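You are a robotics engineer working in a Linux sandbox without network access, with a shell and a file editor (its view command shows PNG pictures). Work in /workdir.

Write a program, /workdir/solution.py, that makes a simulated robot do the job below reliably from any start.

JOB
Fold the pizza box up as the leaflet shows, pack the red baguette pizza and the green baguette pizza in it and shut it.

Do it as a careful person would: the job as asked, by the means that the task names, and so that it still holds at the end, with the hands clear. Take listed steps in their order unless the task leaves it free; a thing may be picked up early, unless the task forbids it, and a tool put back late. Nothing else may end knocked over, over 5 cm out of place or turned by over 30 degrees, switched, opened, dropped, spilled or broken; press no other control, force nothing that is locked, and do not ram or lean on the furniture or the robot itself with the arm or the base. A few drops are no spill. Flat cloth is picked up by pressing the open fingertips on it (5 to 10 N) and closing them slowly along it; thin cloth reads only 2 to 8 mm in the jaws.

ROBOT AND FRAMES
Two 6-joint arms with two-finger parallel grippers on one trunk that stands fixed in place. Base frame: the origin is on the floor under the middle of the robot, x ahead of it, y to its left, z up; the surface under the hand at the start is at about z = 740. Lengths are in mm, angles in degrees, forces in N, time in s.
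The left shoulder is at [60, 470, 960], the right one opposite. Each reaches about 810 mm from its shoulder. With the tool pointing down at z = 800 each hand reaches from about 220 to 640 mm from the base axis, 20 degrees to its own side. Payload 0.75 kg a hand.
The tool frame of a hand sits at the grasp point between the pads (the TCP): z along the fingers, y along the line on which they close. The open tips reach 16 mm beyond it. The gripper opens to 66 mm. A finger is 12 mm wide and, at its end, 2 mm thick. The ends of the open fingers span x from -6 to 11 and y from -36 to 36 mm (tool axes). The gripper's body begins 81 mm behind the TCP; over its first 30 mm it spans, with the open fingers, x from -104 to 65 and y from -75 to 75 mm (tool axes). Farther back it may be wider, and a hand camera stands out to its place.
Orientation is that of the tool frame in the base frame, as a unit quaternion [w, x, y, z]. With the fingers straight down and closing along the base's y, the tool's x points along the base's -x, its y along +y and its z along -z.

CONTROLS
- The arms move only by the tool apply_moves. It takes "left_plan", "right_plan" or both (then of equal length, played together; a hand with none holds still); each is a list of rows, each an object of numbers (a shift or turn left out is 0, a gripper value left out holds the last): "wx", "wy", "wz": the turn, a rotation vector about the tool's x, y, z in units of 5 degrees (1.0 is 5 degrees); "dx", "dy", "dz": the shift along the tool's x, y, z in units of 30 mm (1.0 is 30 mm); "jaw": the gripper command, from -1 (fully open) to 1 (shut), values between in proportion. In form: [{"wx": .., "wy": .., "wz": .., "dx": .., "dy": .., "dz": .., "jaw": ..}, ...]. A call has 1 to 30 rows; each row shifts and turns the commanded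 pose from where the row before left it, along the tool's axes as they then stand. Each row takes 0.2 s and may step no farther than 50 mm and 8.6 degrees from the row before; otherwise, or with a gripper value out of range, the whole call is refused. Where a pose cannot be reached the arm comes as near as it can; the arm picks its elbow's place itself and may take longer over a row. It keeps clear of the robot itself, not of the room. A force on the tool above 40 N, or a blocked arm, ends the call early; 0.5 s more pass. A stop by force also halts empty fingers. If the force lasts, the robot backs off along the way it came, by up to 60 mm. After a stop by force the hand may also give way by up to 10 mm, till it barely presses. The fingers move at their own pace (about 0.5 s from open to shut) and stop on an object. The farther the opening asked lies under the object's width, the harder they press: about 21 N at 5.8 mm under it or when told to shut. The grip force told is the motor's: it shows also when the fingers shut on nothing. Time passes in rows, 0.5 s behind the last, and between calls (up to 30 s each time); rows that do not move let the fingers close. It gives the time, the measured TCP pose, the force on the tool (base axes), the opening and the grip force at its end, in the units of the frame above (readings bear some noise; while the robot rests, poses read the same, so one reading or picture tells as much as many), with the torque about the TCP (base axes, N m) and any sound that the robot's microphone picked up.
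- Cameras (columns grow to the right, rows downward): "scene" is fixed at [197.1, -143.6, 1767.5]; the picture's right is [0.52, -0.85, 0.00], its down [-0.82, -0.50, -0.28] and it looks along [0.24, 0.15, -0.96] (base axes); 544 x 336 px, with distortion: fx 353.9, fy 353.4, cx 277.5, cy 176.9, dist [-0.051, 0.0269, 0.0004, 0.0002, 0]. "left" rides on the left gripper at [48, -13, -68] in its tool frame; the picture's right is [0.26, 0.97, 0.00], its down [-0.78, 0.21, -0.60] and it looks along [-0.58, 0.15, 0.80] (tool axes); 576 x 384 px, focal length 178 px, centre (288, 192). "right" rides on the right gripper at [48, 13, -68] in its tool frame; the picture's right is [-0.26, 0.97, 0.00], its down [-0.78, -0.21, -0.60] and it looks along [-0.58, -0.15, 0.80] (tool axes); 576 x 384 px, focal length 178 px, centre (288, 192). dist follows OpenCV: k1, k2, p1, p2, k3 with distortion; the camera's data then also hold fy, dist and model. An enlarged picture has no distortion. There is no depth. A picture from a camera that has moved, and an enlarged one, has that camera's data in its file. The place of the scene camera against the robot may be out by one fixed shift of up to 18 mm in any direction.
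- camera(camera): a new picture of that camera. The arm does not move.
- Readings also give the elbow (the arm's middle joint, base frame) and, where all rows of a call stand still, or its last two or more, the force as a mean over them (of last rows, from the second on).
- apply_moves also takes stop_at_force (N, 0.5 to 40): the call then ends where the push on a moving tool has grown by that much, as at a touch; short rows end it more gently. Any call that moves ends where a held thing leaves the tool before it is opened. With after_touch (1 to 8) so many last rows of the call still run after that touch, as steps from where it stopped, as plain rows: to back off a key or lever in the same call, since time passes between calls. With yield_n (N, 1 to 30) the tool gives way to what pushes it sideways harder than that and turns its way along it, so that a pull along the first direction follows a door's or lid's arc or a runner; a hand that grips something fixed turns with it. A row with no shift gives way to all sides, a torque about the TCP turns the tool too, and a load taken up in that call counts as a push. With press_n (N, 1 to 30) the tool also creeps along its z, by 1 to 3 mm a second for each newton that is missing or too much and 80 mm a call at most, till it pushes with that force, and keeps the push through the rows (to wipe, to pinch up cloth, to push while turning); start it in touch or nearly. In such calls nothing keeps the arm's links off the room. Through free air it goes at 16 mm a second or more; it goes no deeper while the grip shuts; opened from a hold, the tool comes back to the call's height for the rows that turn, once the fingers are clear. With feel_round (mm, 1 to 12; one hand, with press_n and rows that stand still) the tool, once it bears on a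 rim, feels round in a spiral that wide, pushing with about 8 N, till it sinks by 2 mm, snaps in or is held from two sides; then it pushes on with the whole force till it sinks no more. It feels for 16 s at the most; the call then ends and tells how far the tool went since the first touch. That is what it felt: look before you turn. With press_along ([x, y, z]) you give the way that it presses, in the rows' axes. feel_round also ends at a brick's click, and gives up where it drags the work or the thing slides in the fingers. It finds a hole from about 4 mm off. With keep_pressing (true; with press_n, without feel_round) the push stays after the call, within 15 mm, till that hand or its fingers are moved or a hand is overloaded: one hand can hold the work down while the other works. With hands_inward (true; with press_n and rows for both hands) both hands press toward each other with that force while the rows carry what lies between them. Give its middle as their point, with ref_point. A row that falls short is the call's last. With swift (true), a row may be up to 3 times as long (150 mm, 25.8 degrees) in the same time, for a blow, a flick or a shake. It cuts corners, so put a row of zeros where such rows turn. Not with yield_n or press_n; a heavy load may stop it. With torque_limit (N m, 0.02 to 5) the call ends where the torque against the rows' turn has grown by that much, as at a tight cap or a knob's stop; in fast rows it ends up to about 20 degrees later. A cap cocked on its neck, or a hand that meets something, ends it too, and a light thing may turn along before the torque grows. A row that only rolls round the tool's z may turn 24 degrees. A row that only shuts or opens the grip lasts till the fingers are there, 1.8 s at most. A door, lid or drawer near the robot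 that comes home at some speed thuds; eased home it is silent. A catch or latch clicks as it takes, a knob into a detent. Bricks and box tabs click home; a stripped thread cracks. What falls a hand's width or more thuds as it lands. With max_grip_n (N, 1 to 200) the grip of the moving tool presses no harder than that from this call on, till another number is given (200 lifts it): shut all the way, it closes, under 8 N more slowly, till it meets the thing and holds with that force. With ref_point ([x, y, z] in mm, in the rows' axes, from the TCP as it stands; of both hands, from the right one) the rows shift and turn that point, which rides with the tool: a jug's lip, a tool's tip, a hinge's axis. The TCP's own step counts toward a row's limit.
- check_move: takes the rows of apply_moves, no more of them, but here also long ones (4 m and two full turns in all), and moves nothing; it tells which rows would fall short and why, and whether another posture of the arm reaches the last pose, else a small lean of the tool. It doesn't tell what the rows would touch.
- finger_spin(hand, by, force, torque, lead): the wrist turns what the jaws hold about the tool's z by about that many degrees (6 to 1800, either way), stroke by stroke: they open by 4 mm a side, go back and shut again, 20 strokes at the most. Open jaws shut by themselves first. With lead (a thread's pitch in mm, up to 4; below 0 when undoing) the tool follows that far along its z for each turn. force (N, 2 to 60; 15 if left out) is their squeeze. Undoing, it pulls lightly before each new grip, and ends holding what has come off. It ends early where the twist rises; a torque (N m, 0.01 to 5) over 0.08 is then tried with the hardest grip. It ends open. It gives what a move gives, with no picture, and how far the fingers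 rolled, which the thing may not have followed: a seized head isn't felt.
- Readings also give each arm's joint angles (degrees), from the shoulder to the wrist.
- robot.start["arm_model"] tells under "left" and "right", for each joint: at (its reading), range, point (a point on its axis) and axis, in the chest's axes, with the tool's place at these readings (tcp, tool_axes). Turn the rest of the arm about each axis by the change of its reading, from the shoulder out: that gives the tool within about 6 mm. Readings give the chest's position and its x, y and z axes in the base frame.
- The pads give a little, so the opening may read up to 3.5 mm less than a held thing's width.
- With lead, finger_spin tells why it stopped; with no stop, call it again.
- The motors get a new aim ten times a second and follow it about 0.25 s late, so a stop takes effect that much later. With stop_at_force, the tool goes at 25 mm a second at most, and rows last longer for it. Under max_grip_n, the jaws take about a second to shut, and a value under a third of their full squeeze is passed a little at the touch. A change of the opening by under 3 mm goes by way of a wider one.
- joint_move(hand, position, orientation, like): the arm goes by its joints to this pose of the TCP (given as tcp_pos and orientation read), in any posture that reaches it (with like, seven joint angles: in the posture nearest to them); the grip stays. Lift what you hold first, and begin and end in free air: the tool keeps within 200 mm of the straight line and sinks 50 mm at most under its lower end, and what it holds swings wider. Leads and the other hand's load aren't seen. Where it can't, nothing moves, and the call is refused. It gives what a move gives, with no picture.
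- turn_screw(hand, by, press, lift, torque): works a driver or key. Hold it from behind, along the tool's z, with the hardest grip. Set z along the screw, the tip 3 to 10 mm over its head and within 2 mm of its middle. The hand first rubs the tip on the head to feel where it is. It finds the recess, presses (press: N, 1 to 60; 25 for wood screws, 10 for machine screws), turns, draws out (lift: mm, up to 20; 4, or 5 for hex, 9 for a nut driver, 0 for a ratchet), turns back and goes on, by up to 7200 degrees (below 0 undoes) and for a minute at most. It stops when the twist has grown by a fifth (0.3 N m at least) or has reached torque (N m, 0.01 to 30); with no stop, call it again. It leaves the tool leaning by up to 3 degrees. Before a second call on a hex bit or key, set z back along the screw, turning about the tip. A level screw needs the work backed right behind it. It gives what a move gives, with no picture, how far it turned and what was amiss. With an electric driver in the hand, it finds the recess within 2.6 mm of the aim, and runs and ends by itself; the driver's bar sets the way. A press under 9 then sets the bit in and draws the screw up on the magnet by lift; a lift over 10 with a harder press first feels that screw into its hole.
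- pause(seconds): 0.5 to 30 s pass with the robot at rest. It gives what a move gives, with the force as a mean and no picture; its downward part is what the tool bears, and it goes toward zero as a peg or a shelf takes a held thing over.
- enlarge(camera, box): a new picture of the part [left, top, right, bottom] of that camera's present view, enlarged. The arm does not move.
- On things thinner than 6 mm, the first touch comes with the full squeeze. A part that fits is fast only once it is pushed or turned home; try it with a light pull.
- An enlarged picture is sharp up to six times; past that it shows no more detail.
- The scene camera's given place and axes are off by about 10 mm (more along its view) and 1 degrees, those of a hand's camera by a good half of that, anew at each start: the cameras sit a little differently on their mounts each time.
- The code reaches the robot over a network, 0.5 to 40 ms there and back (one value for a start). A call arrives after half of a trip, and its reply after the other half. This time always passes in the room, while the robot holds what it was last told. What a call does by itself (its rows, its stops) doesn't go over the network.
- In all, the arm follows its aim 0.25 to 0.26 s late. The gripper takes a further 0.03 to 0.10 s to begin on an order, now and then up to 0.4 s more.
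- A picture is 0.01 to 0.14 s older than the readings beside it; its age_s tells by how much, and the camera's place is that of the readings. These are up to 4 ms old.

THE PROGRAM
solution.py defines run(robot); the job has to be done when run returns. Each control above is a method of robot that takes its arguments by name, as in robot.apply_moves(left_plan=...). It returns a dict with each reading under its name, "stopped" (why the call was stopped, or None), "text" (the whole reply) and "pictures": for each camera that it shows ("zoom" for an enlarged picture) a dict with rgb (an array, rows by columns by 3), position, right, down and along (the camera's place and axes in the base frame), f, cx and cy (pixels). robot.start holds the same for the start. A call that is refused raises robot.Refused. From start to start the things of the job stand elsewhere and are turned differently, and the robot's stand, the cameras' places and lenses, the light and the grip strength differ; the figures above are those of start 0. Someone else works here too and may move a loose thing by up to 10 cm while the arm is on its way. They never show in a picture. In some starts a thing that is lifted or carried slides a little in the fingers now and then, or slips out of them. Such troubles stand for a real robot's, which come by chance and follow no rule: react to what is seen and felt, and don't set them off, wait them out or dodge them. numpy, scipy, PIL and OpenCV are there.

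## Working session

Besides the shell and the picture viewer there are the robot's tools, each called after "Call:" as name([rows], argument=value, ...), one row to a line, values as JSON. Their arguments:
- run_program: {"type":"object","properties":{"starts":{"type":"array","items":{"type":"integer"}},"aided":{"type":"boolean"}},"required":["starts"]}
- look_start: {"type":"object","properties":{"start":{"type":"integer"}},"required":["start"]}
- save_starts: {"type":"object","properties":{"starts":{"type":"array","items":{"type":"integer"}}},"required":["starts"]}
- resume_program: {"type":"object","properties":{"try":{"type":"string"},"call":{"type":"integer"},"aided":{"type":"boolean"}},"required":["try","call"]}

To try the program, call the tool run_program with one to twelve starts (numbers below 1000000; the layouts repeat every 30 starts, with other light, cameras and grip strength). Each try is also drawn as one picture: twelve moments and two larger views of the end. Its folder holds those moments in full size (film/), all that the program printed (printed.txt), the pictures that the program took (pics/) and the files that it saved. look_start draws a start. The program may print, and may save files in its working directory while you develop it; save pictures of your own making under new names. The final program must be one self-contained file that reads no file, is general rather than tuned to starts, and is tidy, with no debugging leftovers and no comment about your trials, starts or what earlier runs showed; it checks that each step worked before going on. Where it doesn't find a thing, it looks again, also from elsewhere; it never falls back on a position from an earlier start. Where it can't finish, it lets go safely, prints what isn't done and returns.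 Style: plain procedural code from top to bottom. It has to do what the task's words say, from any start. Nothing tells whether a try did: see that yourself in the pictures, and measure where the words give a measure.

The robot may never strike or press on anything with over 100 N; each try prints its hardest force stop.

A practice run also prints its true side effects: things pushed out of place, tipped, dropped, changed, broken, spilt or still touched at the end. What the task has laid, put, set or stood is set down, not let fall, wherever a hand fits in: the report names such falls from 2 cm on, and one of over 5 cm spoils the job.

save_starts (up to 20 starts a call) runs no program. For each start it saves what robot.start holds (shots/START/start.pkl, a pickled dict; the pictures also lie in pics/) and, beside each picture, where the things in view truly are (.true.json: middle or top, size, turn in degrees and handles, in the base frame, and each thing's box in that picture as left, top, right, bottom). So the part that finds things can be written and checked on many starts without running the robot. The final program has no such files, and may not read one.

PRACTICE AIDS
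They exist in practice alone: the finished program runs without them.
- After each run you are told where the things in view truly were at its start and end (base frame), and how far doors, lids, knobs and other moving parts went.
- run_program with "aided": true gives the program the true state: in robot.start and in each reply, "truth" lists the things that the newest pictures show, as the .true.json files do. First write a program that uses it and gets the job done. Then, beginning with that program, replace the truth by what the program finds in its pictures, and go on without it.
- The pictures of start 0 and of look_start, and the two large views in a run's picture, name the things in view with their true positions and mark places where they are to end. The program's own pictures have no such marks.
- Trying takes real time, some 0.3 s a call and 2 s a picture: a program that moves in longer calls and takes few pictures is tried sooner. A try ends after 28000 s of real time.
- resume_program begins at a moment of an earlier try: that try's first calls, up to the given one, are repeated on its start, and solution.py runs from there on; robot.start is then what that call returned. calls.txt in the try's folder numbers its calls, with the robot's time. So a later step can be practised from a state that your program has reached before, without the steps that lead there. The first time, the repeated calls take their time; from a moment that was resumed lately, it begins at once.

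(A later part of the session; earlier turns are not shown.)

View /workdir/w/m0.png

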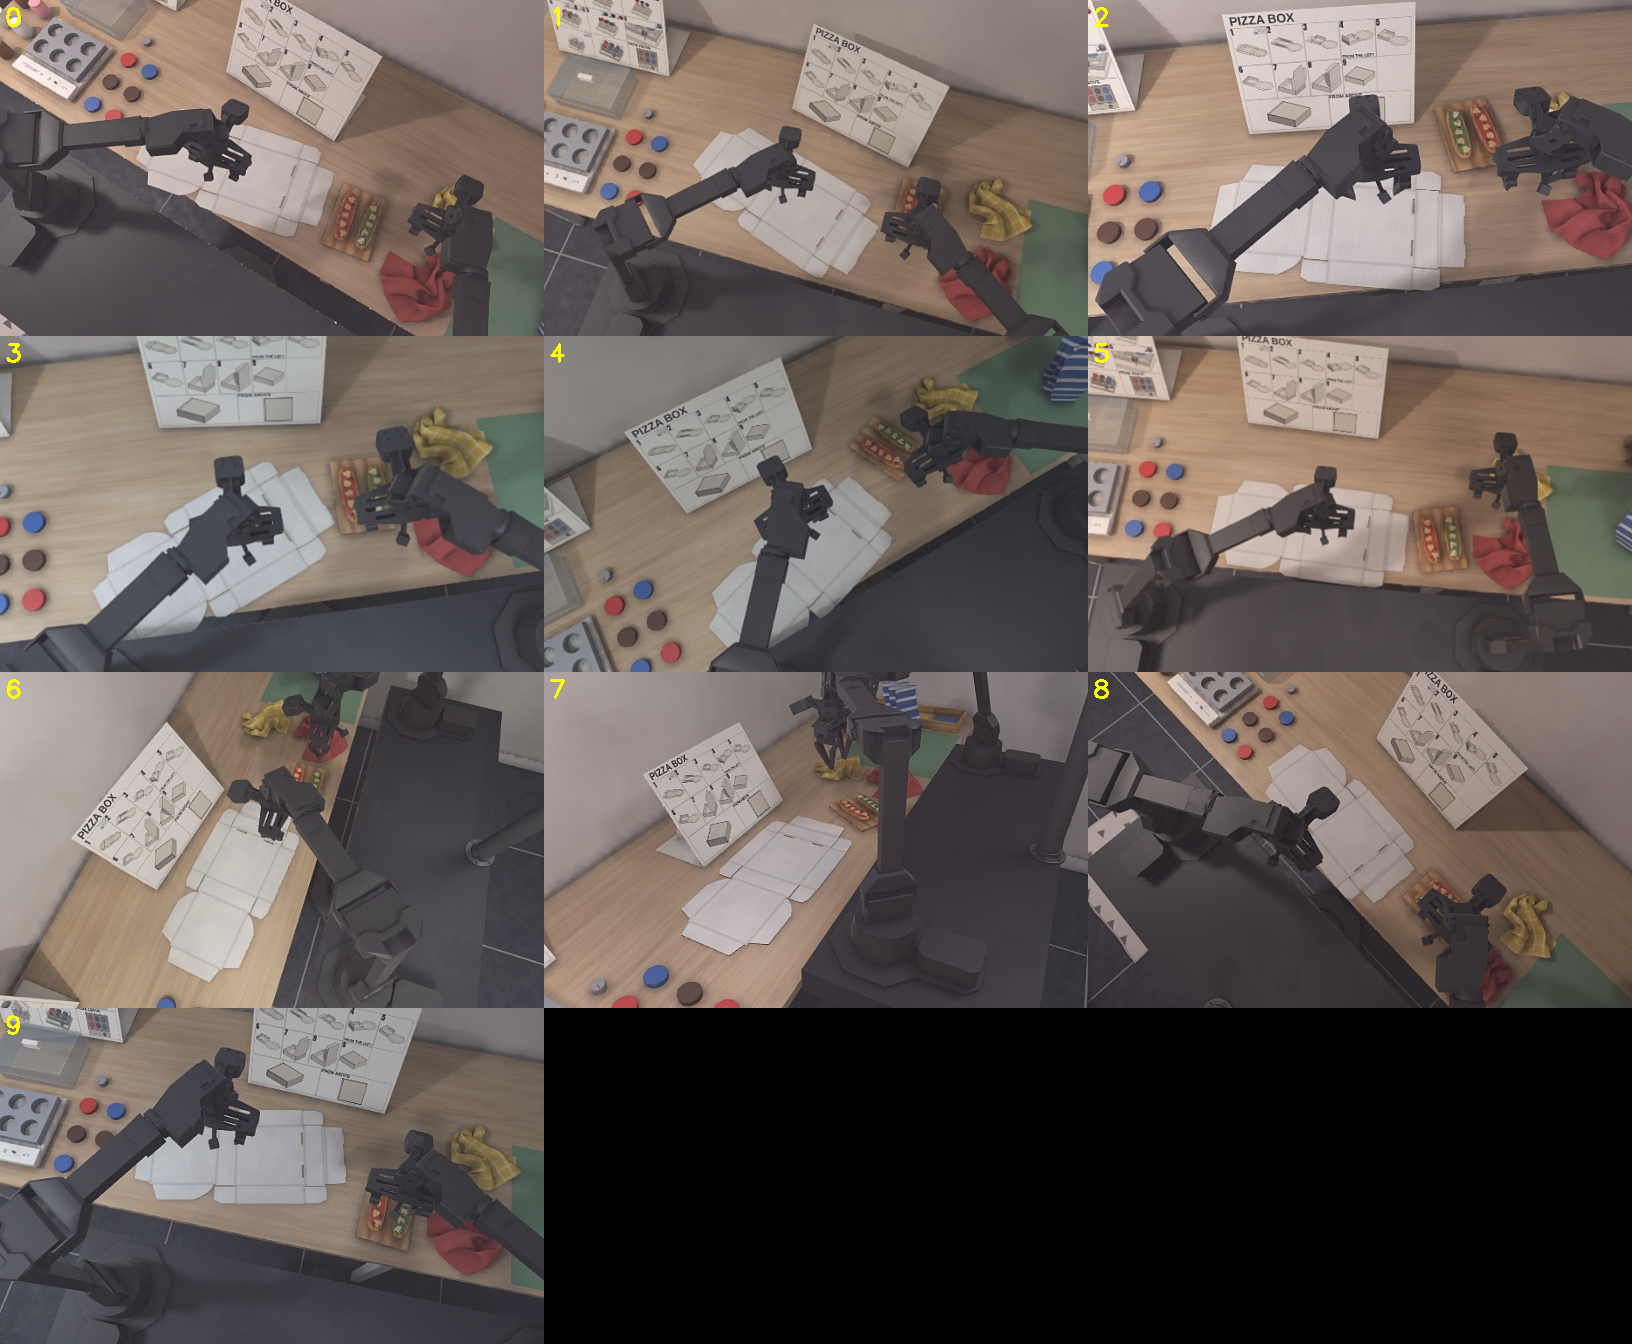

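View /workdir/w/m1.png

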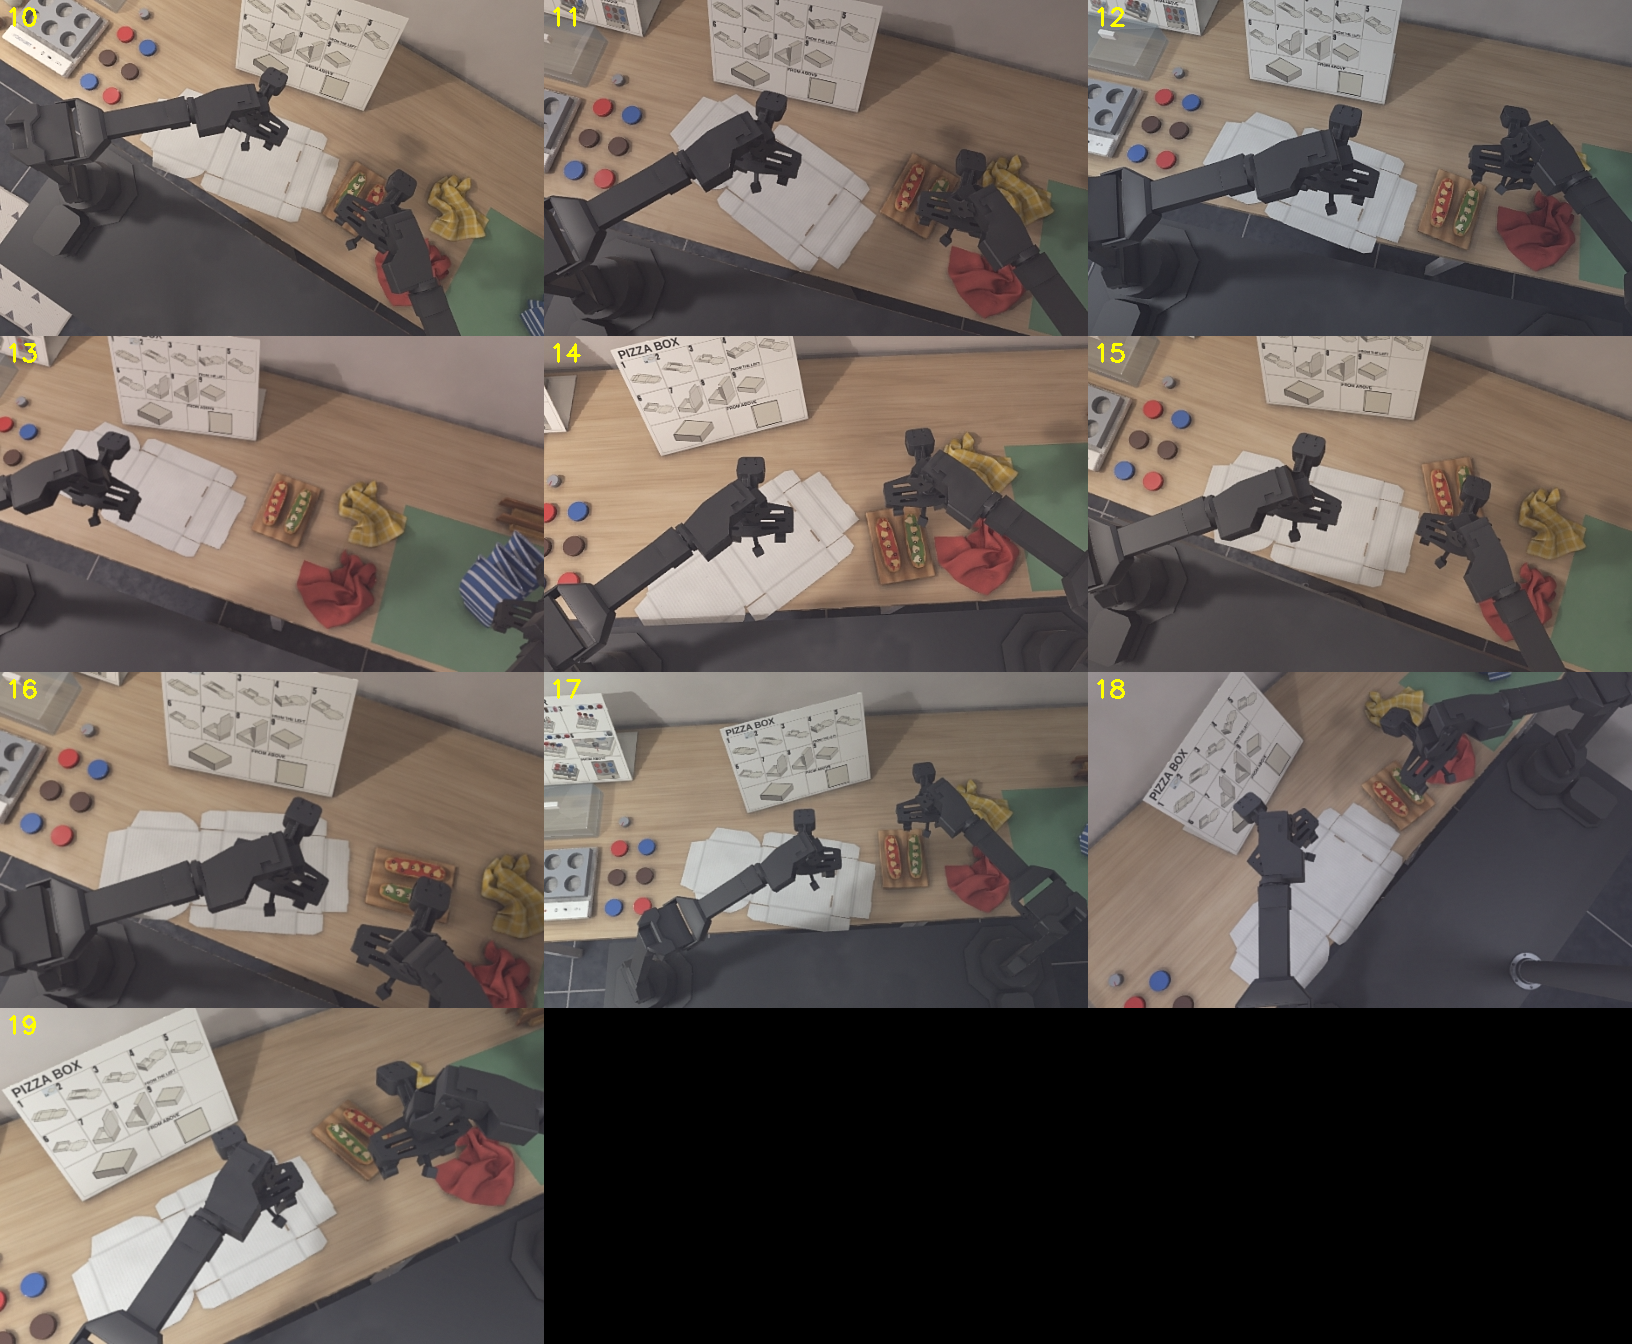

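View /workdir/w/m2.png

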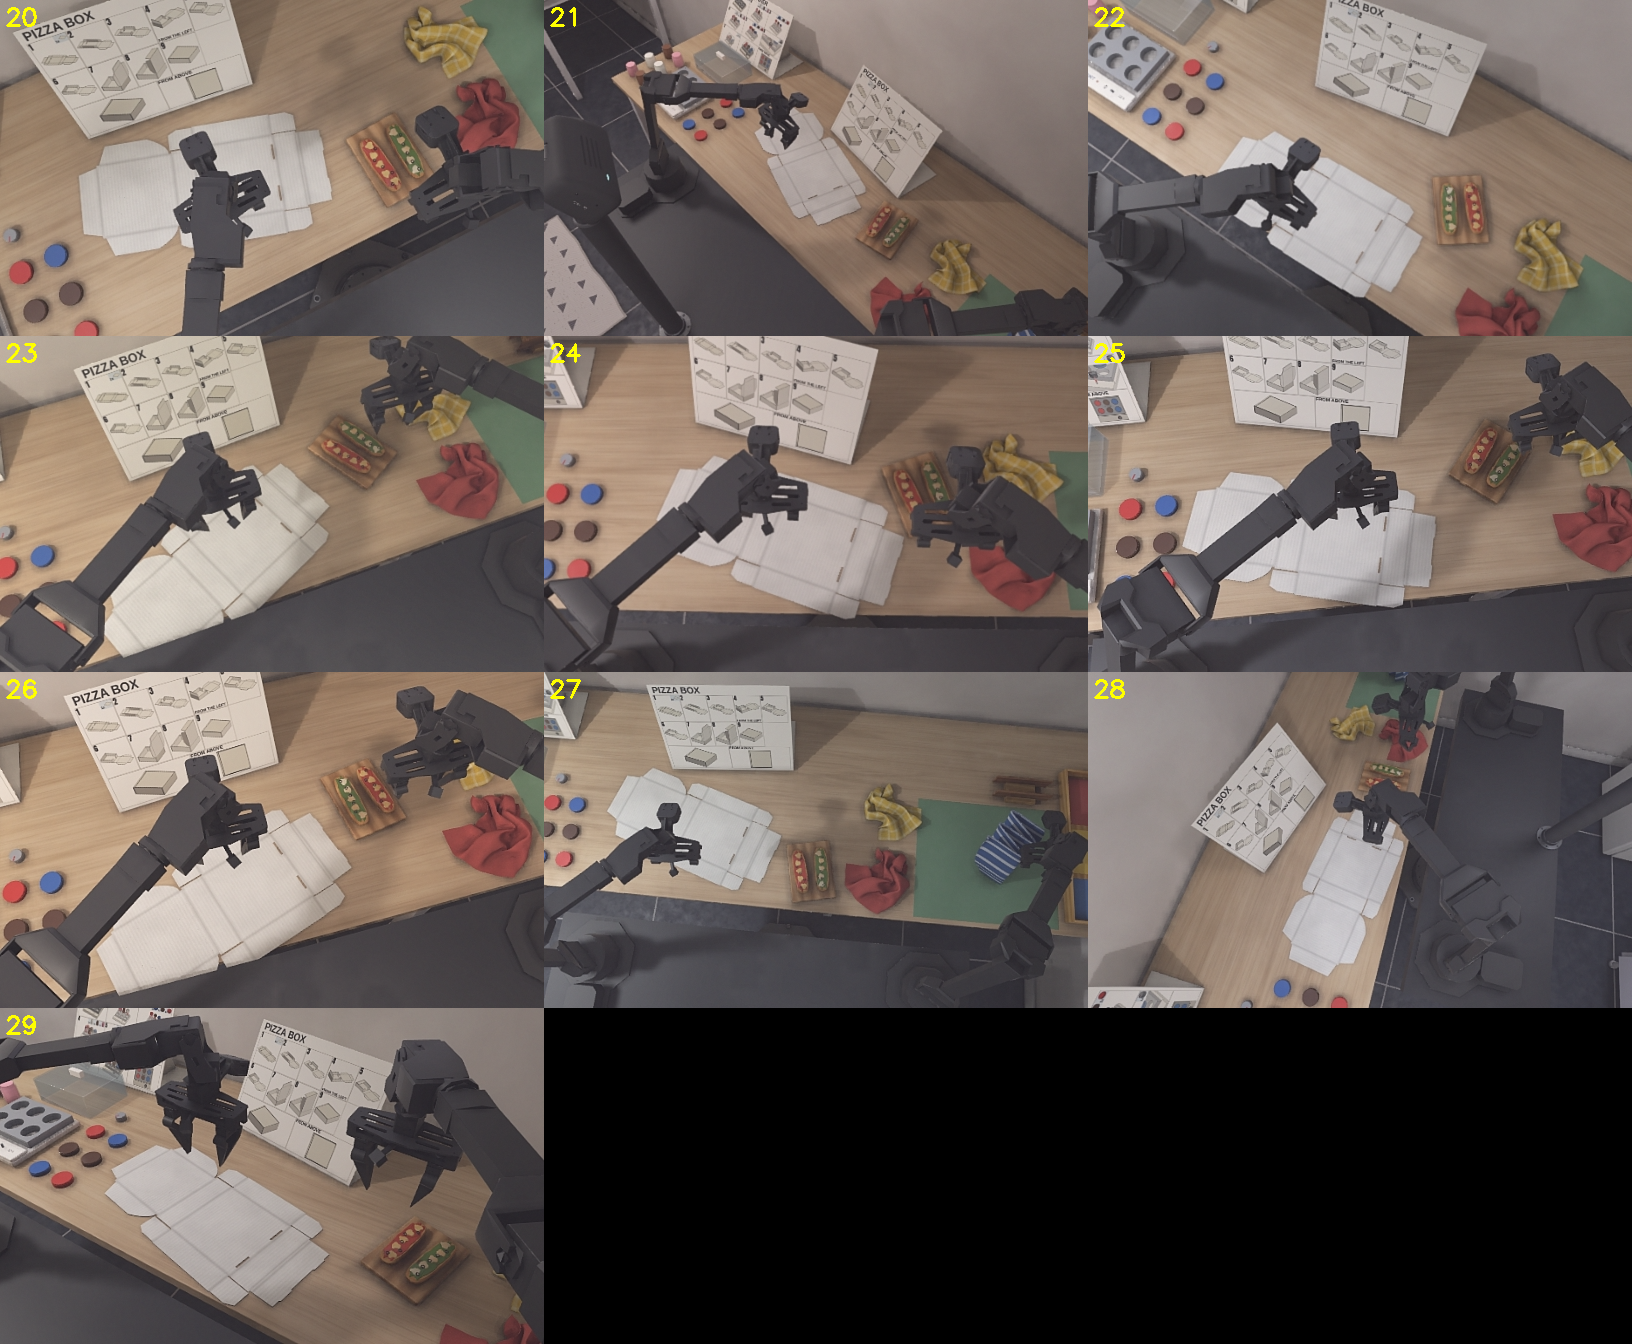

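```bash
cd /workdir; cat > solution.py <<'E'
import numpy as np
from scipy.spatial.transform import Rotation as Rot
def R_of(q): return Rot.from_quat([q[1],q[2],q[3],q[0]]).as_matrix()
def run(robot):
    s=robot.start
    def rows(R,d,n):
        v=R.T@np.array(d)/30/n
        return [dict(dx=v[0],dy=v[1],dz=v[2]) for _ in range(n)]
    Rl=R_of(s['left_orientation']); Rr=R_of(s['right_orientation'])
    r=robot.apply_moves(left_plan=rows(Rl,[-100,420,0],15),right_plan=rows(Rr,[-150,-100,0],15))
    print(r['text']); print(r.keys(), r['pictures'].keys())
    r=robot.camera(camera='scene')
    print(r['text'])
    for box in ([130,0,330,135],[135,20,235,85],[230,10,330,75],[135,55,235,120],[195,50,295,115],[110,130,400,310],[280,160,390,300],[110,160,250,300]):
        r=robot.enlarge(camera='scene',box=box)
        print(r['text'], r['pictures']['zoom']['rgb'].shape)
    for i in range(3):
        r=robot.apply_moves(left_plan=[{}])
        print(r['left_tcp_pos'],r['time_s'])
E
```

```text
(no output)
```

Call:
run_program(starts=[2])

```text
start 2: the program ran to its end; ended at 6 s after 13 calls; force stops 0; side effects: none; picture: runs/003_start2/film.png
truly, at the start (base frame, mm): pizza box middle [354.0, 122.0, 741.0], turned -10.0 degrees; red baguette pizza middle [568.0, -178.0, 761.0], turned -81.0 degrees; pizza box inside top [354.0, 123.0, 743.0], turned -10.0 degrees; green baguette pizza middle [561.0, -110.0, 761.0], turned -86.0 degrees; pizza box inner wall middle [323.0, -58.0, 741.0], turned to -0.0 degrees (shut 90.0, open 0.0); pizza box left side middle [237.0, 142.0, 741.0], turned to 0.0 degrees (shut 90.0, open 0.0); pizza box wall top middle [328.0, -29.0, 741.0], turned to -0.0 degrees (shut 90.0, open 0.0); pizza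 box front wall middle [333.0, 0.0, 741.0], turned to -0.0 degrees (shut 90.0, open 0.0); pizza box back wall middle [374.0, 243.0, 741.0], turned to -0.0 degrees (shut 90.0, open 0.0); pizza box right side middle [470.0, 102.0, 741.0], turned to 0.0 degrees (shut 90.0, open 0.0); pizza box left front ear middle [216.0, 21.0, 741.0], turned to -0.0 degrees (shut 90.0, open 0.0); pizza box left back ear middle [258.0, 262.0, 741.0], turned to 0.0 degrees (shut 90.0, open 0.0); pizza box right front ear middle [449.0, -19.0, 741.0], turned to -0.0 degrees (shut 90.0, open 0.0); pizza box right back ear middle [491.0, 222.0, 741.0], turned to 0.0 degrees (shut 90.0, open 0.0); serving board middle [564.0, -144.0, 746.0], turned -84.0 degrees; red napkin middle [336.0, -402.0, 757.0], its own corners [[353.0, -472.0, 741.0], [434.0, -377.0, 764.0], [373.0, -279.0, 741.0], [257.0, -412.0, 741.0]], 34% lying open
truly, at the end (base frame, mm): pizza box middle [354.0, 122.0, 741.0], turned -10.0 degrees; red baguette pizza middle [568.0, -178.0, 761.0], turned -81.0 degrees; pizza box inside top [354.0, 123.0, 743.0], turned -10.0 degrees; green baguette pizza middle [561.0, -110.0, 761.0], turned -86.0 degrees; pizza box left lid wing middle [289.0, 381.0, 741.0], turned to 0.0 degrees (shut 90.0, open 0.0); brown pot lid middle [391.0, 652.0, 747.0], turned 90.0 degrees; pizza box lid flap middle [414.0, 471.0, 741.0], turned to 0.0 degrees (shut 90.0, open 0.0); red napkin middle [336.0, -402.0, 757.0], its own corners [[353.0, -472.0, 741.0], [434.0, -377.0, 764.0], [373.0, -279.0, 741.0], [257.0, -412.0, 741.0]], 34% lying open; pizza box inner wall middle [323.0, -58.0, 741.0], turned to -0.0 degrees (shut 90.0, open 0.0); pizza box lid middle [394.0, 359.0, 741.0],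 turned to 0.0 degrees (shut 90.0, open 0.0); brown pot lid middle [391.0, 740.0, 747.0], turned 90.0 degrees; pizza box wall top middle [328.0, -29.0, 741.0], turned to -0.0 degrees (shut 90.0, open 0.0); pizza box left front ear middle [216.0, 21.0, 741.0], turned to -0.0 degrees (shut 90.0, open 0.0); blue pot lid middle [486.0, 652.0, 747.0], turned 90.0 degrees; pizza box left back ear middle [258.0, 262.0, 741.0], turned to 0.0 degrees (shut 90.0, open 0.0); pizza box front wall middle [333.0, 0.0, 741.0], turned to -0.0 degrees (shut 90.0, open 0.0)
truly, parts that move: pizza box inner wall turns from 90 (shut) to 0 (open) degrees: -0 at the start, -0 to -0 on the way, -0 at the end; pizza box left side turns from 90 (shut) to 0 (open) degrees: 0 at the start, 0 to 0 on the way, 0 at the end; pizza box wall top turns from 90 (shut) to 0 (open) degrees: -0 at the start, -0 to -0 on the way, -0 at the end; pizza box front wall turns from 90 (shut) to 0 (open) degrees: -0 at the start, -0 to -0 on the way, -0 at the end; pizza box back wall turns from 90 (shut) to 0 (open) degrees: -0 at the start, -0 to -0 on the way, -0 at the end; pizza box right side turns from 90 (shut) to 0 (open) degrees: 0 at the start, 0 to 0 on the way, 0 at the end; pizza box left front ear turns from 90 (shut) to 0 (open) degrees: -0 at the start, -0 to -0 on the way, -0 at the end; pizza box left back ear turns from 90 (shut) to 0 (open) degrees: 0 at the start, 0 to 0 on the way, 0 at the end
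time_s: 3.5
left_tcp_pos: [229.9, 542.9, 1012.8]
left_orientation: [-0.002, 0.001, 1.0, -0.002]
left_ft_force: [-0.2, -0.2, 0.5]
left_wrist_torque: [0.02, 0.01, -0.02]
left_opening: 66.1
left_finger_force: 0.0
left_joint angles: [-23.3, -32.7, 0.0, 128.8, 0.0, 84.3, -23.4]
left_elbow: [-44.5, 429.4, 1246.3]
right_tcp_pos: [175.0, -244.4, 1006.3]
right_orientation: [-0.003, -0.003, 1.0, -0.007]
right_ft_force: [1.7, 1.3, 0.2]
right_wrist_torque: [0.02, -0.04, 0.01]
right_opening: 65.9
right_finger_force: 0.0
right_joint angles: [62.9, -18.4, 0.0, 119.4, 0.1, 79.9, 62.6]
right_elbow: [42.3, -500.9, 1264.4]
left joints allow a turn about the tool's z of: [150.0, -200.0]
right joints allow a turn about the tool's z of: [110.0, -230.0]
chest position: [-0.0, -0.1, 959.9]
chest axes: [[1.0, 0.0, 0.0], [0.0, 1.0, 0.0], [0.0, 0.0, 1.0]]
dict_keys(['stopped', 'text', 'time_s', 'left_tcp_pos', 'left_orientation', 'left_ft_force', 'left_wrist_torque', 'left_opening', 'left_finger_force', 'left_joint angles', 'left_elbow', 'right_tcp_pos', 'right_orientation', 'right_ft_force', 'right_wrist_torque', 'right_opening', 'right_finger_force', 'right_joint angles', 'right_elbow', "left joints allow a turn about the tool's z of", "right joints allow a turn about the tool's z of", 'chest position', 'chest axes', 'pictures']) dict_keys([])
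taken
2.42 times; it has an f, cx and cy of its own (333, 544, 3)
5.00 times; it has an f, cx and cy of its own (333, 544, 3)
5.03 times; it has an f, cx and cy of its own (333, 544, 3)
5.03 times; it has an f, cx and cy of its own (333, 544, 3)
5.06 times; it has an f, cx and cy of its own (333, 544, 3)
1.83 times; it has an f, cx and cy of its own (333, 544, 3)
2.36 times; it has an f, cx and cy of its own (333, 544, 3)
2.35 times; it has an f, cx and cy of its own (333, 544, 3)
[230.0, 543.0, 1012.3] 4.5
[230.0, 543.1, 1012.3] 5.2
[230.3, 543.2, 1012.0] 6.0
```

```bash
cd /workdir; ls runs/003_start2 runs/003_start2/pics runs/003_start2/film; cat runs/003_start2/calls.txt; cat > w/tile.py <<'E'
import sys,cv2,numpy as np
# tile.py out ncol scale files...
out,nc,sc=sys.argv[1],int(sys.argv[2]),float(sys.argv[3])
ims=[cv2.imread(f) for f in sys.argv[4:]]
h=max(i.shape[0] for i in ims); w=max(i.shape[1] for i in ims)
o=[]
for f,i in zip(sys.argv[4:],ims):
    c=np.zeros((h,w,3),np.uint8); c[:i.shape[0],:i.shape[1]]=i
    c=cv2.resize(c,None,fx=sc,fy=sc,interpolation=cv2.INTER_CUBIC if sc>1 else cv2.INTER_AREA)
    cv2.putText(c,f.split('/')[-1][:-4],(3,12),0,0.4,(0,255,255),1); o.append(c)
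while len(o)%nc: o.append(np.zeros_like(o[0]))
cv2.imwrite(out,np.vstack([np.hstack(o[i:i+nc]) for i in range(0,len(o),nc)]))
E
python3 w/tile.py w/t.png 2 1.4 $(ls runs/003_start2/pics/*zoom*.png | sed -n 2,5p);python3 w/tile.py w/t2.png 2 1.4 $(ls runs/003_start2/pics/*zoom*.png | sed -n '1p;6,8p')
```

```text
runs/003_start2:
calls.txt
film
film.png
pics
printed.txt
solution.py

runs/003_start2/film:
00_0s.png
01_0s.png
02_0s.png
03_4s.png
04_4s.png
05_4s.png
06_4s.png
07_4s.png
08_4s.png
09_6s.png
10_6s.png
11_6s.png

runs/003_start2/pics:
000_left.json
000_left.png
000_right.json
000_right.png
000_scene.json
000_scene.png
002_scene.json
002_scene.png
003_zoom.json
003_zoom.png
004_zoom.json
004_zoom.png
005_zoom.json
005_zoom.png
006_zoom.json
006_zoom.png
007_zoom.json
007_zoom.png
008_zoom.json
008_zoom.png
009_zoom.json
009_zoom.png
010_zoom.json
010_zoom.png
1 3.5 s apply_moves
2 3.6 s camera
3 3.6 s enlarge
4 3.6 s enlarge
5 3.6 s enlarge
6 3.7 s enlarge
7 3.7 s enlarge
8 3.7 s enlarge
9 3.7 s enlarge
10 3.8 s enlarge
11 4.5 s apply_moves
12 5.2 s apply_moves
13 6.0 s apply_moves
```

View /workdir/w/t.png

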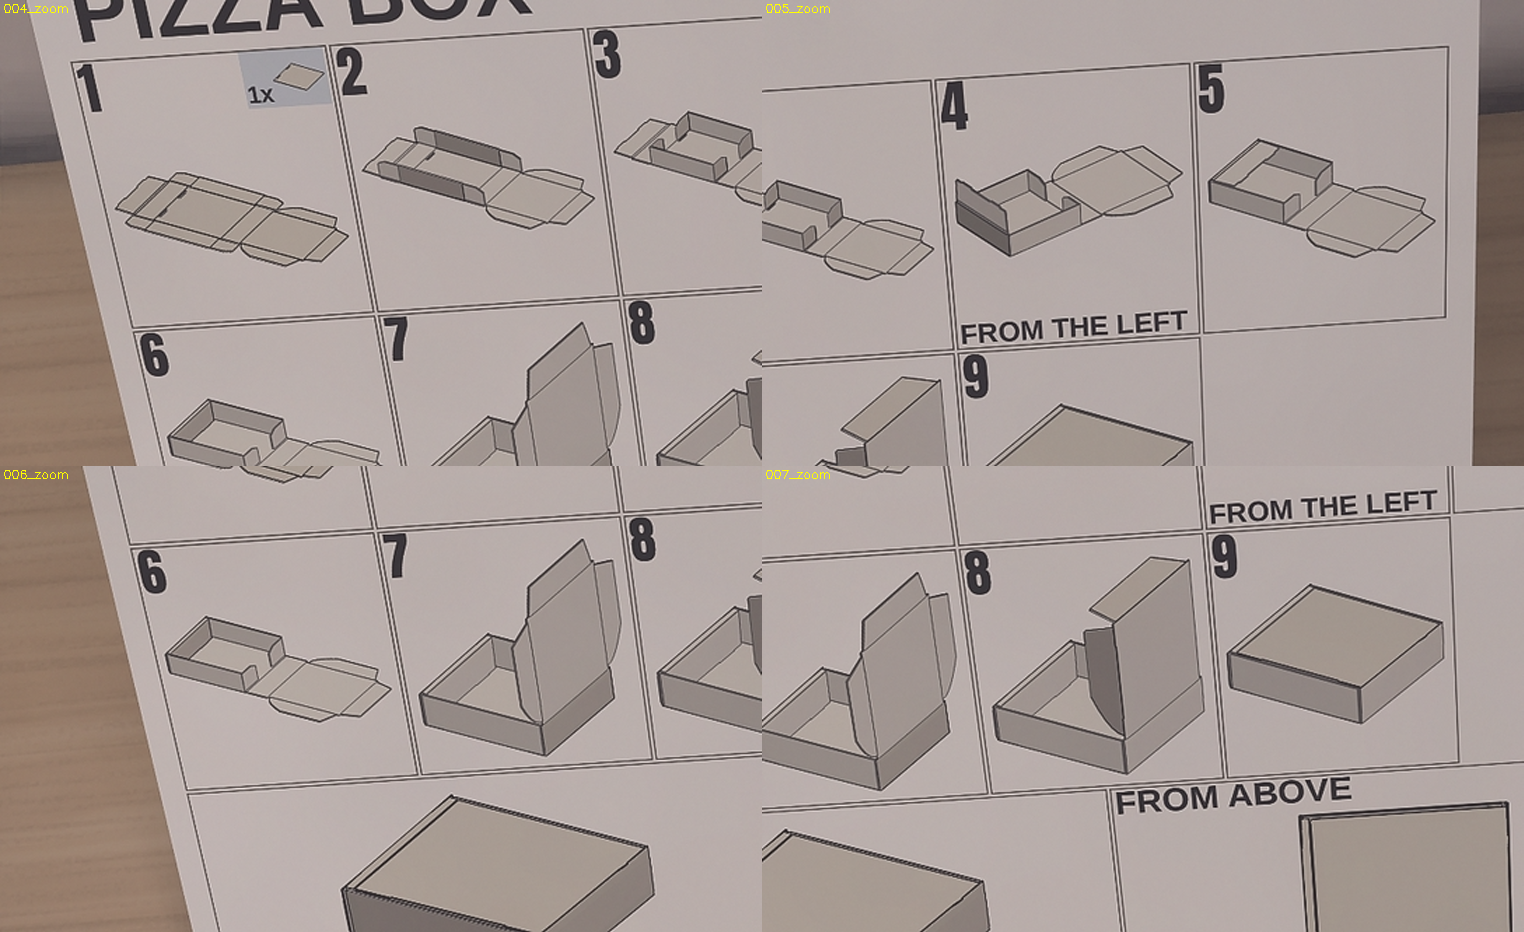

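View /workdir/w/t2.png

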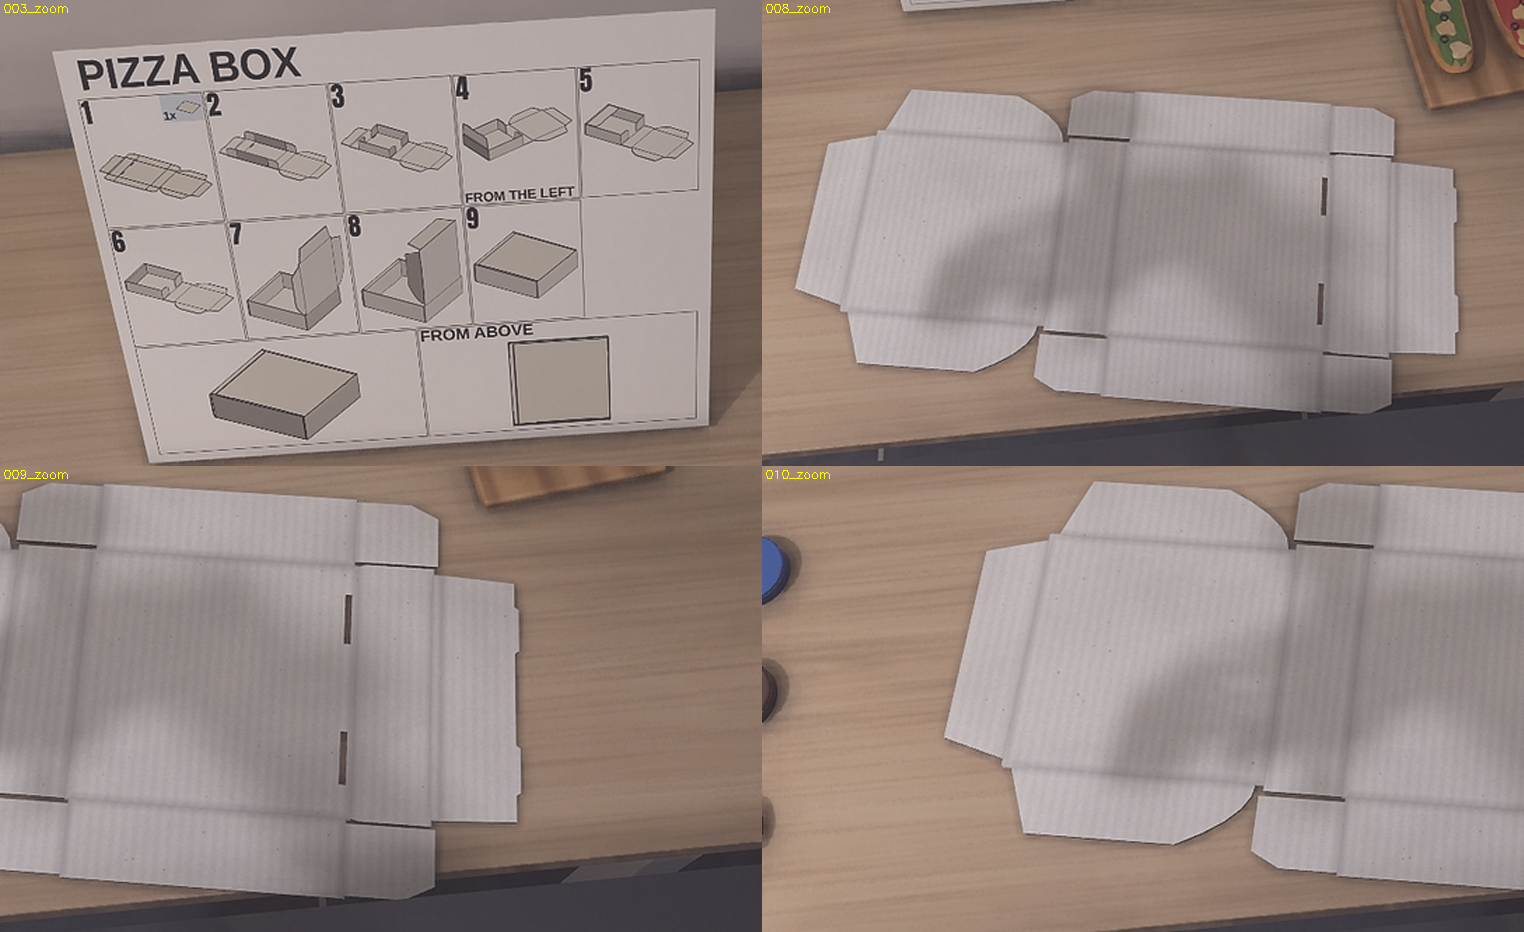

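```bash
cd /workdir; cat > w/geo.py <<'E'
import json, numpy as np, collections
acc=collections.defaultdict(list)
poses={}
for s in range(30):
    T={}
    for c in ['scene','left','right']:
        for t in json.load(open(f'shots/{s}/pics/000_{c}.true.json'))['things']: T[t['name']]=t
    b=T['pizza box']; c=np.array(b['centre'][:2])
    yaw=np.radians(b['yaw'])
    if 'pizza box left side' in T and 'pizza box right side' in T:
        d=np.array(T['pizza box right side']['centre'])-T['pizza box left side']['centre']; y2=np.arctan2(d[1],d[0]); yaw=(yaw+y2*2)/3
    R=np.array([[np.cos(yaw),-np.sin(yaw)],[np.sin(yaw),np.cos(yaw)]])
    for n,t in T.items():
        if n.startswith('pizza box '):
            for k in ('centre','pivot','top'):
                if k in t: acc[n,k].append(np.r_[R.T@(np.array(t[k][:2])-c),t[k][2]])
            if 'handles' in t: acc[n,'handle'].append(np.r_[R.T@(np.array(t['handles'][0][:2])-c),0])
            if 'axis' in t: acc[n,'axis'].append(np.r_[R.T@np.array(t['axis'][:2]),0])
    if 'red napkin' in T: print(s,T['red napkin']['centre'],end='; ')
print()
for k in sorted(acc): print(k,len(acc[k]),np.round(np.mean(acc[k],0),1),np.round(np.std(acc[k],0),1))
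E
python3 w/geo.py; cat runs/003_start2/pics/009_zoom.json; python3 -c "
import pickle
s=pickle.load(open('shots/2/start.pkl','rb'));print(s['text'])"
```

```text
0 [386.0, -502.0, 757.0]; 2 [336.0, -402.0, 757.0]; 5 [336.0, -552.0, 757.0]; 6 [386.0, -352.0, 757.0]; 7 [336.0, -352.0, 757.0]; 8 [386.0, -452.0, 757.0]; 9 [386.0, -352.0, 757.0]; 11 [336.0, -402.0, 757.0]; 12 [386.0, -452.0, 757.0]; 13 [386.0, -352.0, 757.0]; 14 [336.0, -402.0, 757.0]; 16 [336.0, -352.0, 757.0]; 17 [336.0, -502.0, 757.0]; 25 [336.0, -552.0, 757.0]; 28 [386.0, -352.0, 757.0]; 29 [386.0, -502.0, 757.0]; 
('pizza box back wall', 'axis') 30 [1. 0. 0.] [0. 0. 0.]
('pizza box back wall', 'centre') 30 [ -0.  123.2 741. ] [0.4 0.3 0. ]
('pizza box back wall', 'pivot') 30 [2.00e-01 9.64e+01 7.41e+02] [0.4 0.4 0. ]
('pizza box front wall', 'axis') 30 [-1. -0.  0.] [0. 0. 0.]
('pizza box front wall', 'centre') 30 [ 1.000e-01 -1.233e+02  7.410e+02] [0.5 0.4 0. ]
('pizza box front wall', 'pivot') 30 [ 1.00e-01 -9.68e+01  7.41e+02] [0.5 0.4 0. ]
('pizza box inner wall', 'axis') 29 [-1. -0.  0.] [0. 0. 0.]
('pizza box inner wall', 'centre') 29 [ 1.000e-01 -1.827e+02  7.410e+02] [0.5 0.4 0. ]
('pizza box inner wall', 'handle') 29 [   0.3 -200.8    0. ] [0.6 0.4 0. ]
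('pizza box inner wall', 'pivot') 29 [ 2.000e-01 -1.565e+02  7.410e+02] [0.6 0.4 0. ]
('pizza box inside', 'top') 30 [  0.    1.5 743. ] [0.4 0.5 0. ]
('pizza box left back ear', 'axis') 30 [1. 0. 0.] [0. 0. 0.]
('pizza box left back ear', 'centre') 30 [-118.   122.3  741. ] [0.5 0.4 0. ]
('pizza box left back ear', 'handle') 30 [-107.6  145.1    0. ] [0.4 0.5 0. ]
('pizza box left back ear', 'pivot') 30 [-118.8   93.   741. ] [0.5 0.4 0. ]
('pizza box left front ear', 'axis') 29 [-1. -0.  0.] [0. 0. 0.]
('pizza box left front ear', 'centre') 29 [-117.9 -122.7  741. ] [0.6 0.3 0. ]
('pizza box left front ear', 'handle') 29 [-107.5 -145.4    0. ] [0.5 0.5 0. ]
('pizza box left front ear', 'pivot') 29 [-118.7  -93.4  741. ] [0.4 0.4 0. ]
('pizza box left lid wing', 'axis') 10 [-0.  1.  0.] [0. 0. 0.]
('pizza box left lid wing', 'centre') 10 [-107.8  244.7  741. ] [0.7 0.5 0. ]
('pizza box left lid wing', 'handle') 10 [-123.9  257.     0. ] [0.7 0.4 0. ]
('pizza box left lid wing', 'pivot') 10 [-87.  241.3 741. ] [0.7 0.4 0. ]
('pizza box left side', 'axis') 30 [-0.  1.  0.] [0. 0. 0.]
('pizza box left side', 'centre') 30 [-1.181e+02 -2.000e-01  7.410e+02] [0.4 0.4 0. ]
('pizza box left side', 'pivot') 30 [-9.14e+01 -1.00e-01  7.41e+02] [0.4 0.4 0. ]
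('pizza box lid', 'axis') 16 [ 1. -0.  0.] [0. 0. 0.]
('pizza box lid', 'centre') 16 [-2.000e-01  2.411e+02  7.410e+02] [0.8 0.4 0. ]
('pizza box lid', 'pivot') 16 [2.000e-01 1.495e+02 7.410e+02] [0.6 0.3 0. ]
('pizza box right back ear', 'axis') 25 [1. 0. 0.] [0. 0. 0.]
('pizza box right back ear', 'centre') 25 [118.1 122.4 741. ] [0.5 0.4 0. ]
('pizza box right back ear', 'handle') 25 [113.6 145.1   0. ] [0.4 0.4 0. ]
('pizza box right back ear', 'pivot') 25 [118.7  93.1 741. ] [0.5 0.5 0. ]
('pizza box right front ear', 'axis') 22 [-1.  0.  0.] [0. 0. 0.]
('pizza box right front ear', 'centre') 22 [ 118.1 -122.6  741. ] [0.5 0.4 0. ]
('pizza box right front ear', 'handle') 22 [ 113.7 -145.2    0. ] [0.4 0.3 0. ]
('pizza box right front ear', 'pivot') 22 [118.8 -93.3 741. ] [0.4 0.4 0. ]
('pizza box right lid wing', 'axis') 3 [-0. -1.  0.] [0. 0. 0.]
('pizza box right lid wing', 'centre') 3 [108.2 244.6 741. ] [1.  0.7 0. ]
('pizza box right lid wing', 'handle') 3 [124.  256.4   0. ] [0.8 0.3 0. ]
('pizza box right lid wing', 'pivot') 3 [ 87.2 241.2 741. ] [0.6 0.2 0. ]
('pizza box right side', 'axis') 29 [ 0. -1.  0.] [0. 0. 0.]
('pizza box right side', 'centre') 29 [ 1.182e+02 -2.000e-01  7.410e+02] [0.4 0.3 0. ]
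('pizza box right side', 'pivot') 29 [ 9.16e+01 -1.00e-01  7.41e+02] [0.4 0.4 0. ]
('pizza box wall top', 'axis') 29 [-1. -0.  0.] [0. 0. 0.]
('pizza box wall top', 'centre') 29 [ 1.000e-01 -1.533e+02  7.410e+02] [0.5 0.3 0. ]
('pizza box wall top', 'pivot') 29 [ 2.000e-01 -1.498e+02  7.410e+02] [0.6 0.4 0. ]
{"position": [18.2, 147.4, 1731.7], "right": [-0.0756, -0.9971, 0.0], "down": [-0.913, 0.0692, -0.402], "along": [0.4008, -0.0304, -0.9156], "f": 1044.8, "cx": 135.3, "cy": 40.0, "age_s": 0.074}time_s: 0.0
left_tcp_pos: [330.4, 124.9, 1014.2]
left_orientation: [-0.007, 0.002, 1.0, 0.008]
left_ft_force: [0.0, 0.5, -0.6]
left_wrist_torque: [0.01, -0.01, 0.02]
left_opening: 66.1
left_finger_force: 0.1
left_joint angles: [51.9, 16.7, 0.0, 76.4, 0.1, 88.1, 51.6]
left_elbow: [149.1, 357.3, 1230.5]
right_tcp_pos: [321.5, -145.5, 1006.9]
right_orientation: [-0.007, -0.003, 1.0, -0.009]
right_ft_force: [0.5, -0.2, 0.3]
right_wrist_torque: [0.0, -0.04, 0.0]
right_opening: 65.9
right_finger_force: 0.1
right_joint angles: [51.1, 12.5, 0.0, 83.8, 0.0, 84.9, 50.8]
right_elbow: [137.8, -373.2, 1238.6]
chest position: [-0.0, -0.1, 959.9]
chest axes: [[1.0, 0.0, 0.0], [0.0, 1.0, 0.0], [0.0, 0.0, 1.0]]
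```

```bash
cd /workdir; cat > w/lib.py <<'E'
import numpy as np, cv2, pickle
from scipy.spatial.transform import Rotation as Rot
np.set_printoptions(precision=1,suppress=True,linewidth=200)
S={}
HANDS=('left','right')
def A(*x): return np.array(x,float)
def unit(v): v=np.asarray(v,float); return v/np.linalg.norm(v)
def R_of(q): return Rot.from_quat([q[1],q[2],q[3],q[0]]).as_matrix()
def rot(axis,deg): return Rot.from_rotvec(unit(axis)*np.radians(deg)).as_matrix()
def rv(R): return np.degrees(Rot.from_matrix(R).as_rotvec())
def frame(z,y=None,x=None):
    z=unit(z)
    if y is None: y=np.cross(z,x)
    y=unit(np.asarray(y,float)-z*np.dot(y,z)); return np.c_[np.cross(y,z),y,z]
def jaw_of(mm): return float(np.clip(1-mm/33.0,-1,1))
def begin(robot):
    S['robot']=robot; S['r']=robot.start; S['cmd']={}; S['jaw']={}
    for h in HANDS: S['cmd'][h]=meas(h); S['jaw'][h]=S['r'][h+'_opening']
def meas(h): return np.array(S['r'][h+'_tcp_pos'],float),R_of(S['r'][h+'_orientation'])
def force(h): return np.array(S['r'][h+'_ft_force'])
def line(a,b,step=40,deg=8,n=None):
    w=rv(a[1].T@b[1])
    if n is None: n=max(1,int(np.ceil(max(np.linalg.norm(b[0]-a[0])/step,np.linalg.norm(w)/deg))))
    return [(a[0]+(b[0]-a[0])*t,a[1]@Rot.from_rotvec(np.radians(w)*t).as_matrix()) for t in np.arange(1,n+1)/n]
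def rows_of(a,poses):
    out=[]
    for b in poses:
        d=a[1].T@(b[0]-a[0])/30; w=rv(a[1].T@b[1])/5
        row=dict(dx=float(d[0]),dy=float(d[1]),dz=float(d[2]),wx=float(w[0]),wy=float(w[1]),wz=float(w[2]))
        if len(b)>2 and b[2] is not None: row['jaw']=jaw_of(b[2])
        out.append(row); a=b
    return out
def play(left=None,right=None,**kw):
    P={h:list(p) for h,p in (('left',left),('right',right)) if p}
    n=max(len(p) for p in P.values())
    for h in P: P[h]+= [P[h][-1][:2]]*(n-len(P[h]))
    for i in range(0,n,30):
        args={h+'_plan':rows_of(S['cmd'][h],P[h][i:i+30]) for h in P}
        r=S['robot'].apply_moves(**args,**kw); S['r']=r
        for h in P: S['cmd'][h]=P[h][i:i+30][-1][:2]
        if r['stopped']:
            print('STOP',r['stopped'])
            for h in P: S['cmd'][h]=meas(h)
            break
    return r
def path(h,*ways,step=40,deg=8):
    out=[]; a=S['cmd'][h]
    for b in ways:
        l=line(a,b,step,deg)
        if len(b)>2: l[0]=l[0]+(b[2],)
        out+=l; a=b
    return out
def move(h,*ways,step=40,deg=8,**kw): return play(**{h:path(h,*ways,step=step,deg=deg)},**kw)
def grip(h,mm,**kw): return play(**{h:[S['cmd'][h][:2]+(mm,)]},**kw)
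def show(tag,h):
    p,R=meas(h); c=S['cmd'][h]
    print(f"{tag} t={S['r']['time_s']} {h} p={p} err={p-c[0]} rerr={rv(R@c[1].T)} F={force(h)} T={S['r'][h+'_wrist_torque']} op={S['r'][h+'_opening']} ff={S['r'][h+'_finger_force']}")
def shot(cam,box=None):
    r=S['robot'].camera(camera=cam) if box is None else S['robot'].enlarge(camera=cam,box=[int(b) for b in box])
    if 'truth' in r: S['truth']=r['truth']
    return r['pictures'][cam if box is None else 'zoom']
def project(pic,P):
    q=(np.atleast_2d(P)-np.array(pic['position']))@np.array([pic['right'],pic['down'],pic['along']]).T
    x,y=q[:,0]/q[:,2],q[:,1]/q[:,2]
    if pic.get('dist') is not None:
        k1,k2,p1,p2,k3=pic['dist']; r2=x*x+y*y; g=1+k1*r2+k2*r2*r2+k3*r2**3
        x,y=x*g+2*p1*x*y+p2*(r2+2*x*x),y*g+p1*(r2+2*y*y)+2*p2*x*y
    return np.c_[pic['f']*x+pic['cx'],pic.get('fy',pic['f'])*y+pic['cy']]
E
cat > w/mk.sh <<'E'
#!/bin/bash
cd /workdir; cat w/lib.py "$@" > solution.py; python3 -m py_compile solution.py
E
chmod +x w/mk.sh
cat > w/e1.py <<'E'
def run(robot):
    begin(robot)
    print(robot.start.get('truth'))
    D=frame([0,0,-1],[0,1,0])
    Rr=frame([0,1,0.35],x=[0,0,-1])
    Rr=frame([0.2,1,-0.6],x=[0,0,1])
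    print(robot.check_move(right_plan=rows_of(S['cmd']['right'],[(A(380,-60,900),Rr)]))['text'])
    play(left=path('left',(A(380,160,900),D)),right=path('right',(A(340,-120,1000),frame([0,0,-1],[1,0,0])),(A(340,-60,900),frame([0.3,1,-0.1],x=[0,0,-1]))))
    show('a','left'); show('a','right')
    shot('right'); shot('right',[200,0,400,160]);  shot('right',[200,100,400,260])
    shot('left')
    p=shot('scene'); c=project(p,[A(380,160,950)])[0]; shot('scene',[c[0]-70,c[1]-45,c[0]+70,c[1]+45])
    move('left',(A(380,160,900),rot([0,0,1],-80)@D))
    shot('right'); shot('right',[200,0,400,160]);  shot('right',[200,100,400,260])
    shot('scene',[c[0]-70,c[1]-45,c[0]+70,c[1]+45])
    for mm in (40,20,0):
        grip('left',mm); show('g','left'); shot('left')
    shot('right',[200,100,400,260])
    shot('scene',[c[0]-70,c[1]-45,c[0]+70,c[1]+45])
    move('left',(A(380,160,900),D))
    for z in (800,775,765,762,759,756,753,750,747,744,741,738):
        move('left',(A(380,160,z),D)); show(z,'left')
    for i in range(3):
        play(left=[S['cmd']['left']]); show('null','left')
    for z in (744,750,756,762,768,800):
        move('left',(A(380,160,z),D)); show(z,'left')
    r=move('left',(A(380,160,730),D),stop_at_force=5); show('stop','left'); print(r['text'])
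    for i in range(2):
        play(left=[S['cmd']['left']]); show('null','left')
    move('left',(S['cmd']['left'][0]+[0,0,40],D)); show('up','left')
E
w/mk.sh w/e1.py
```

```text
(no output)
```

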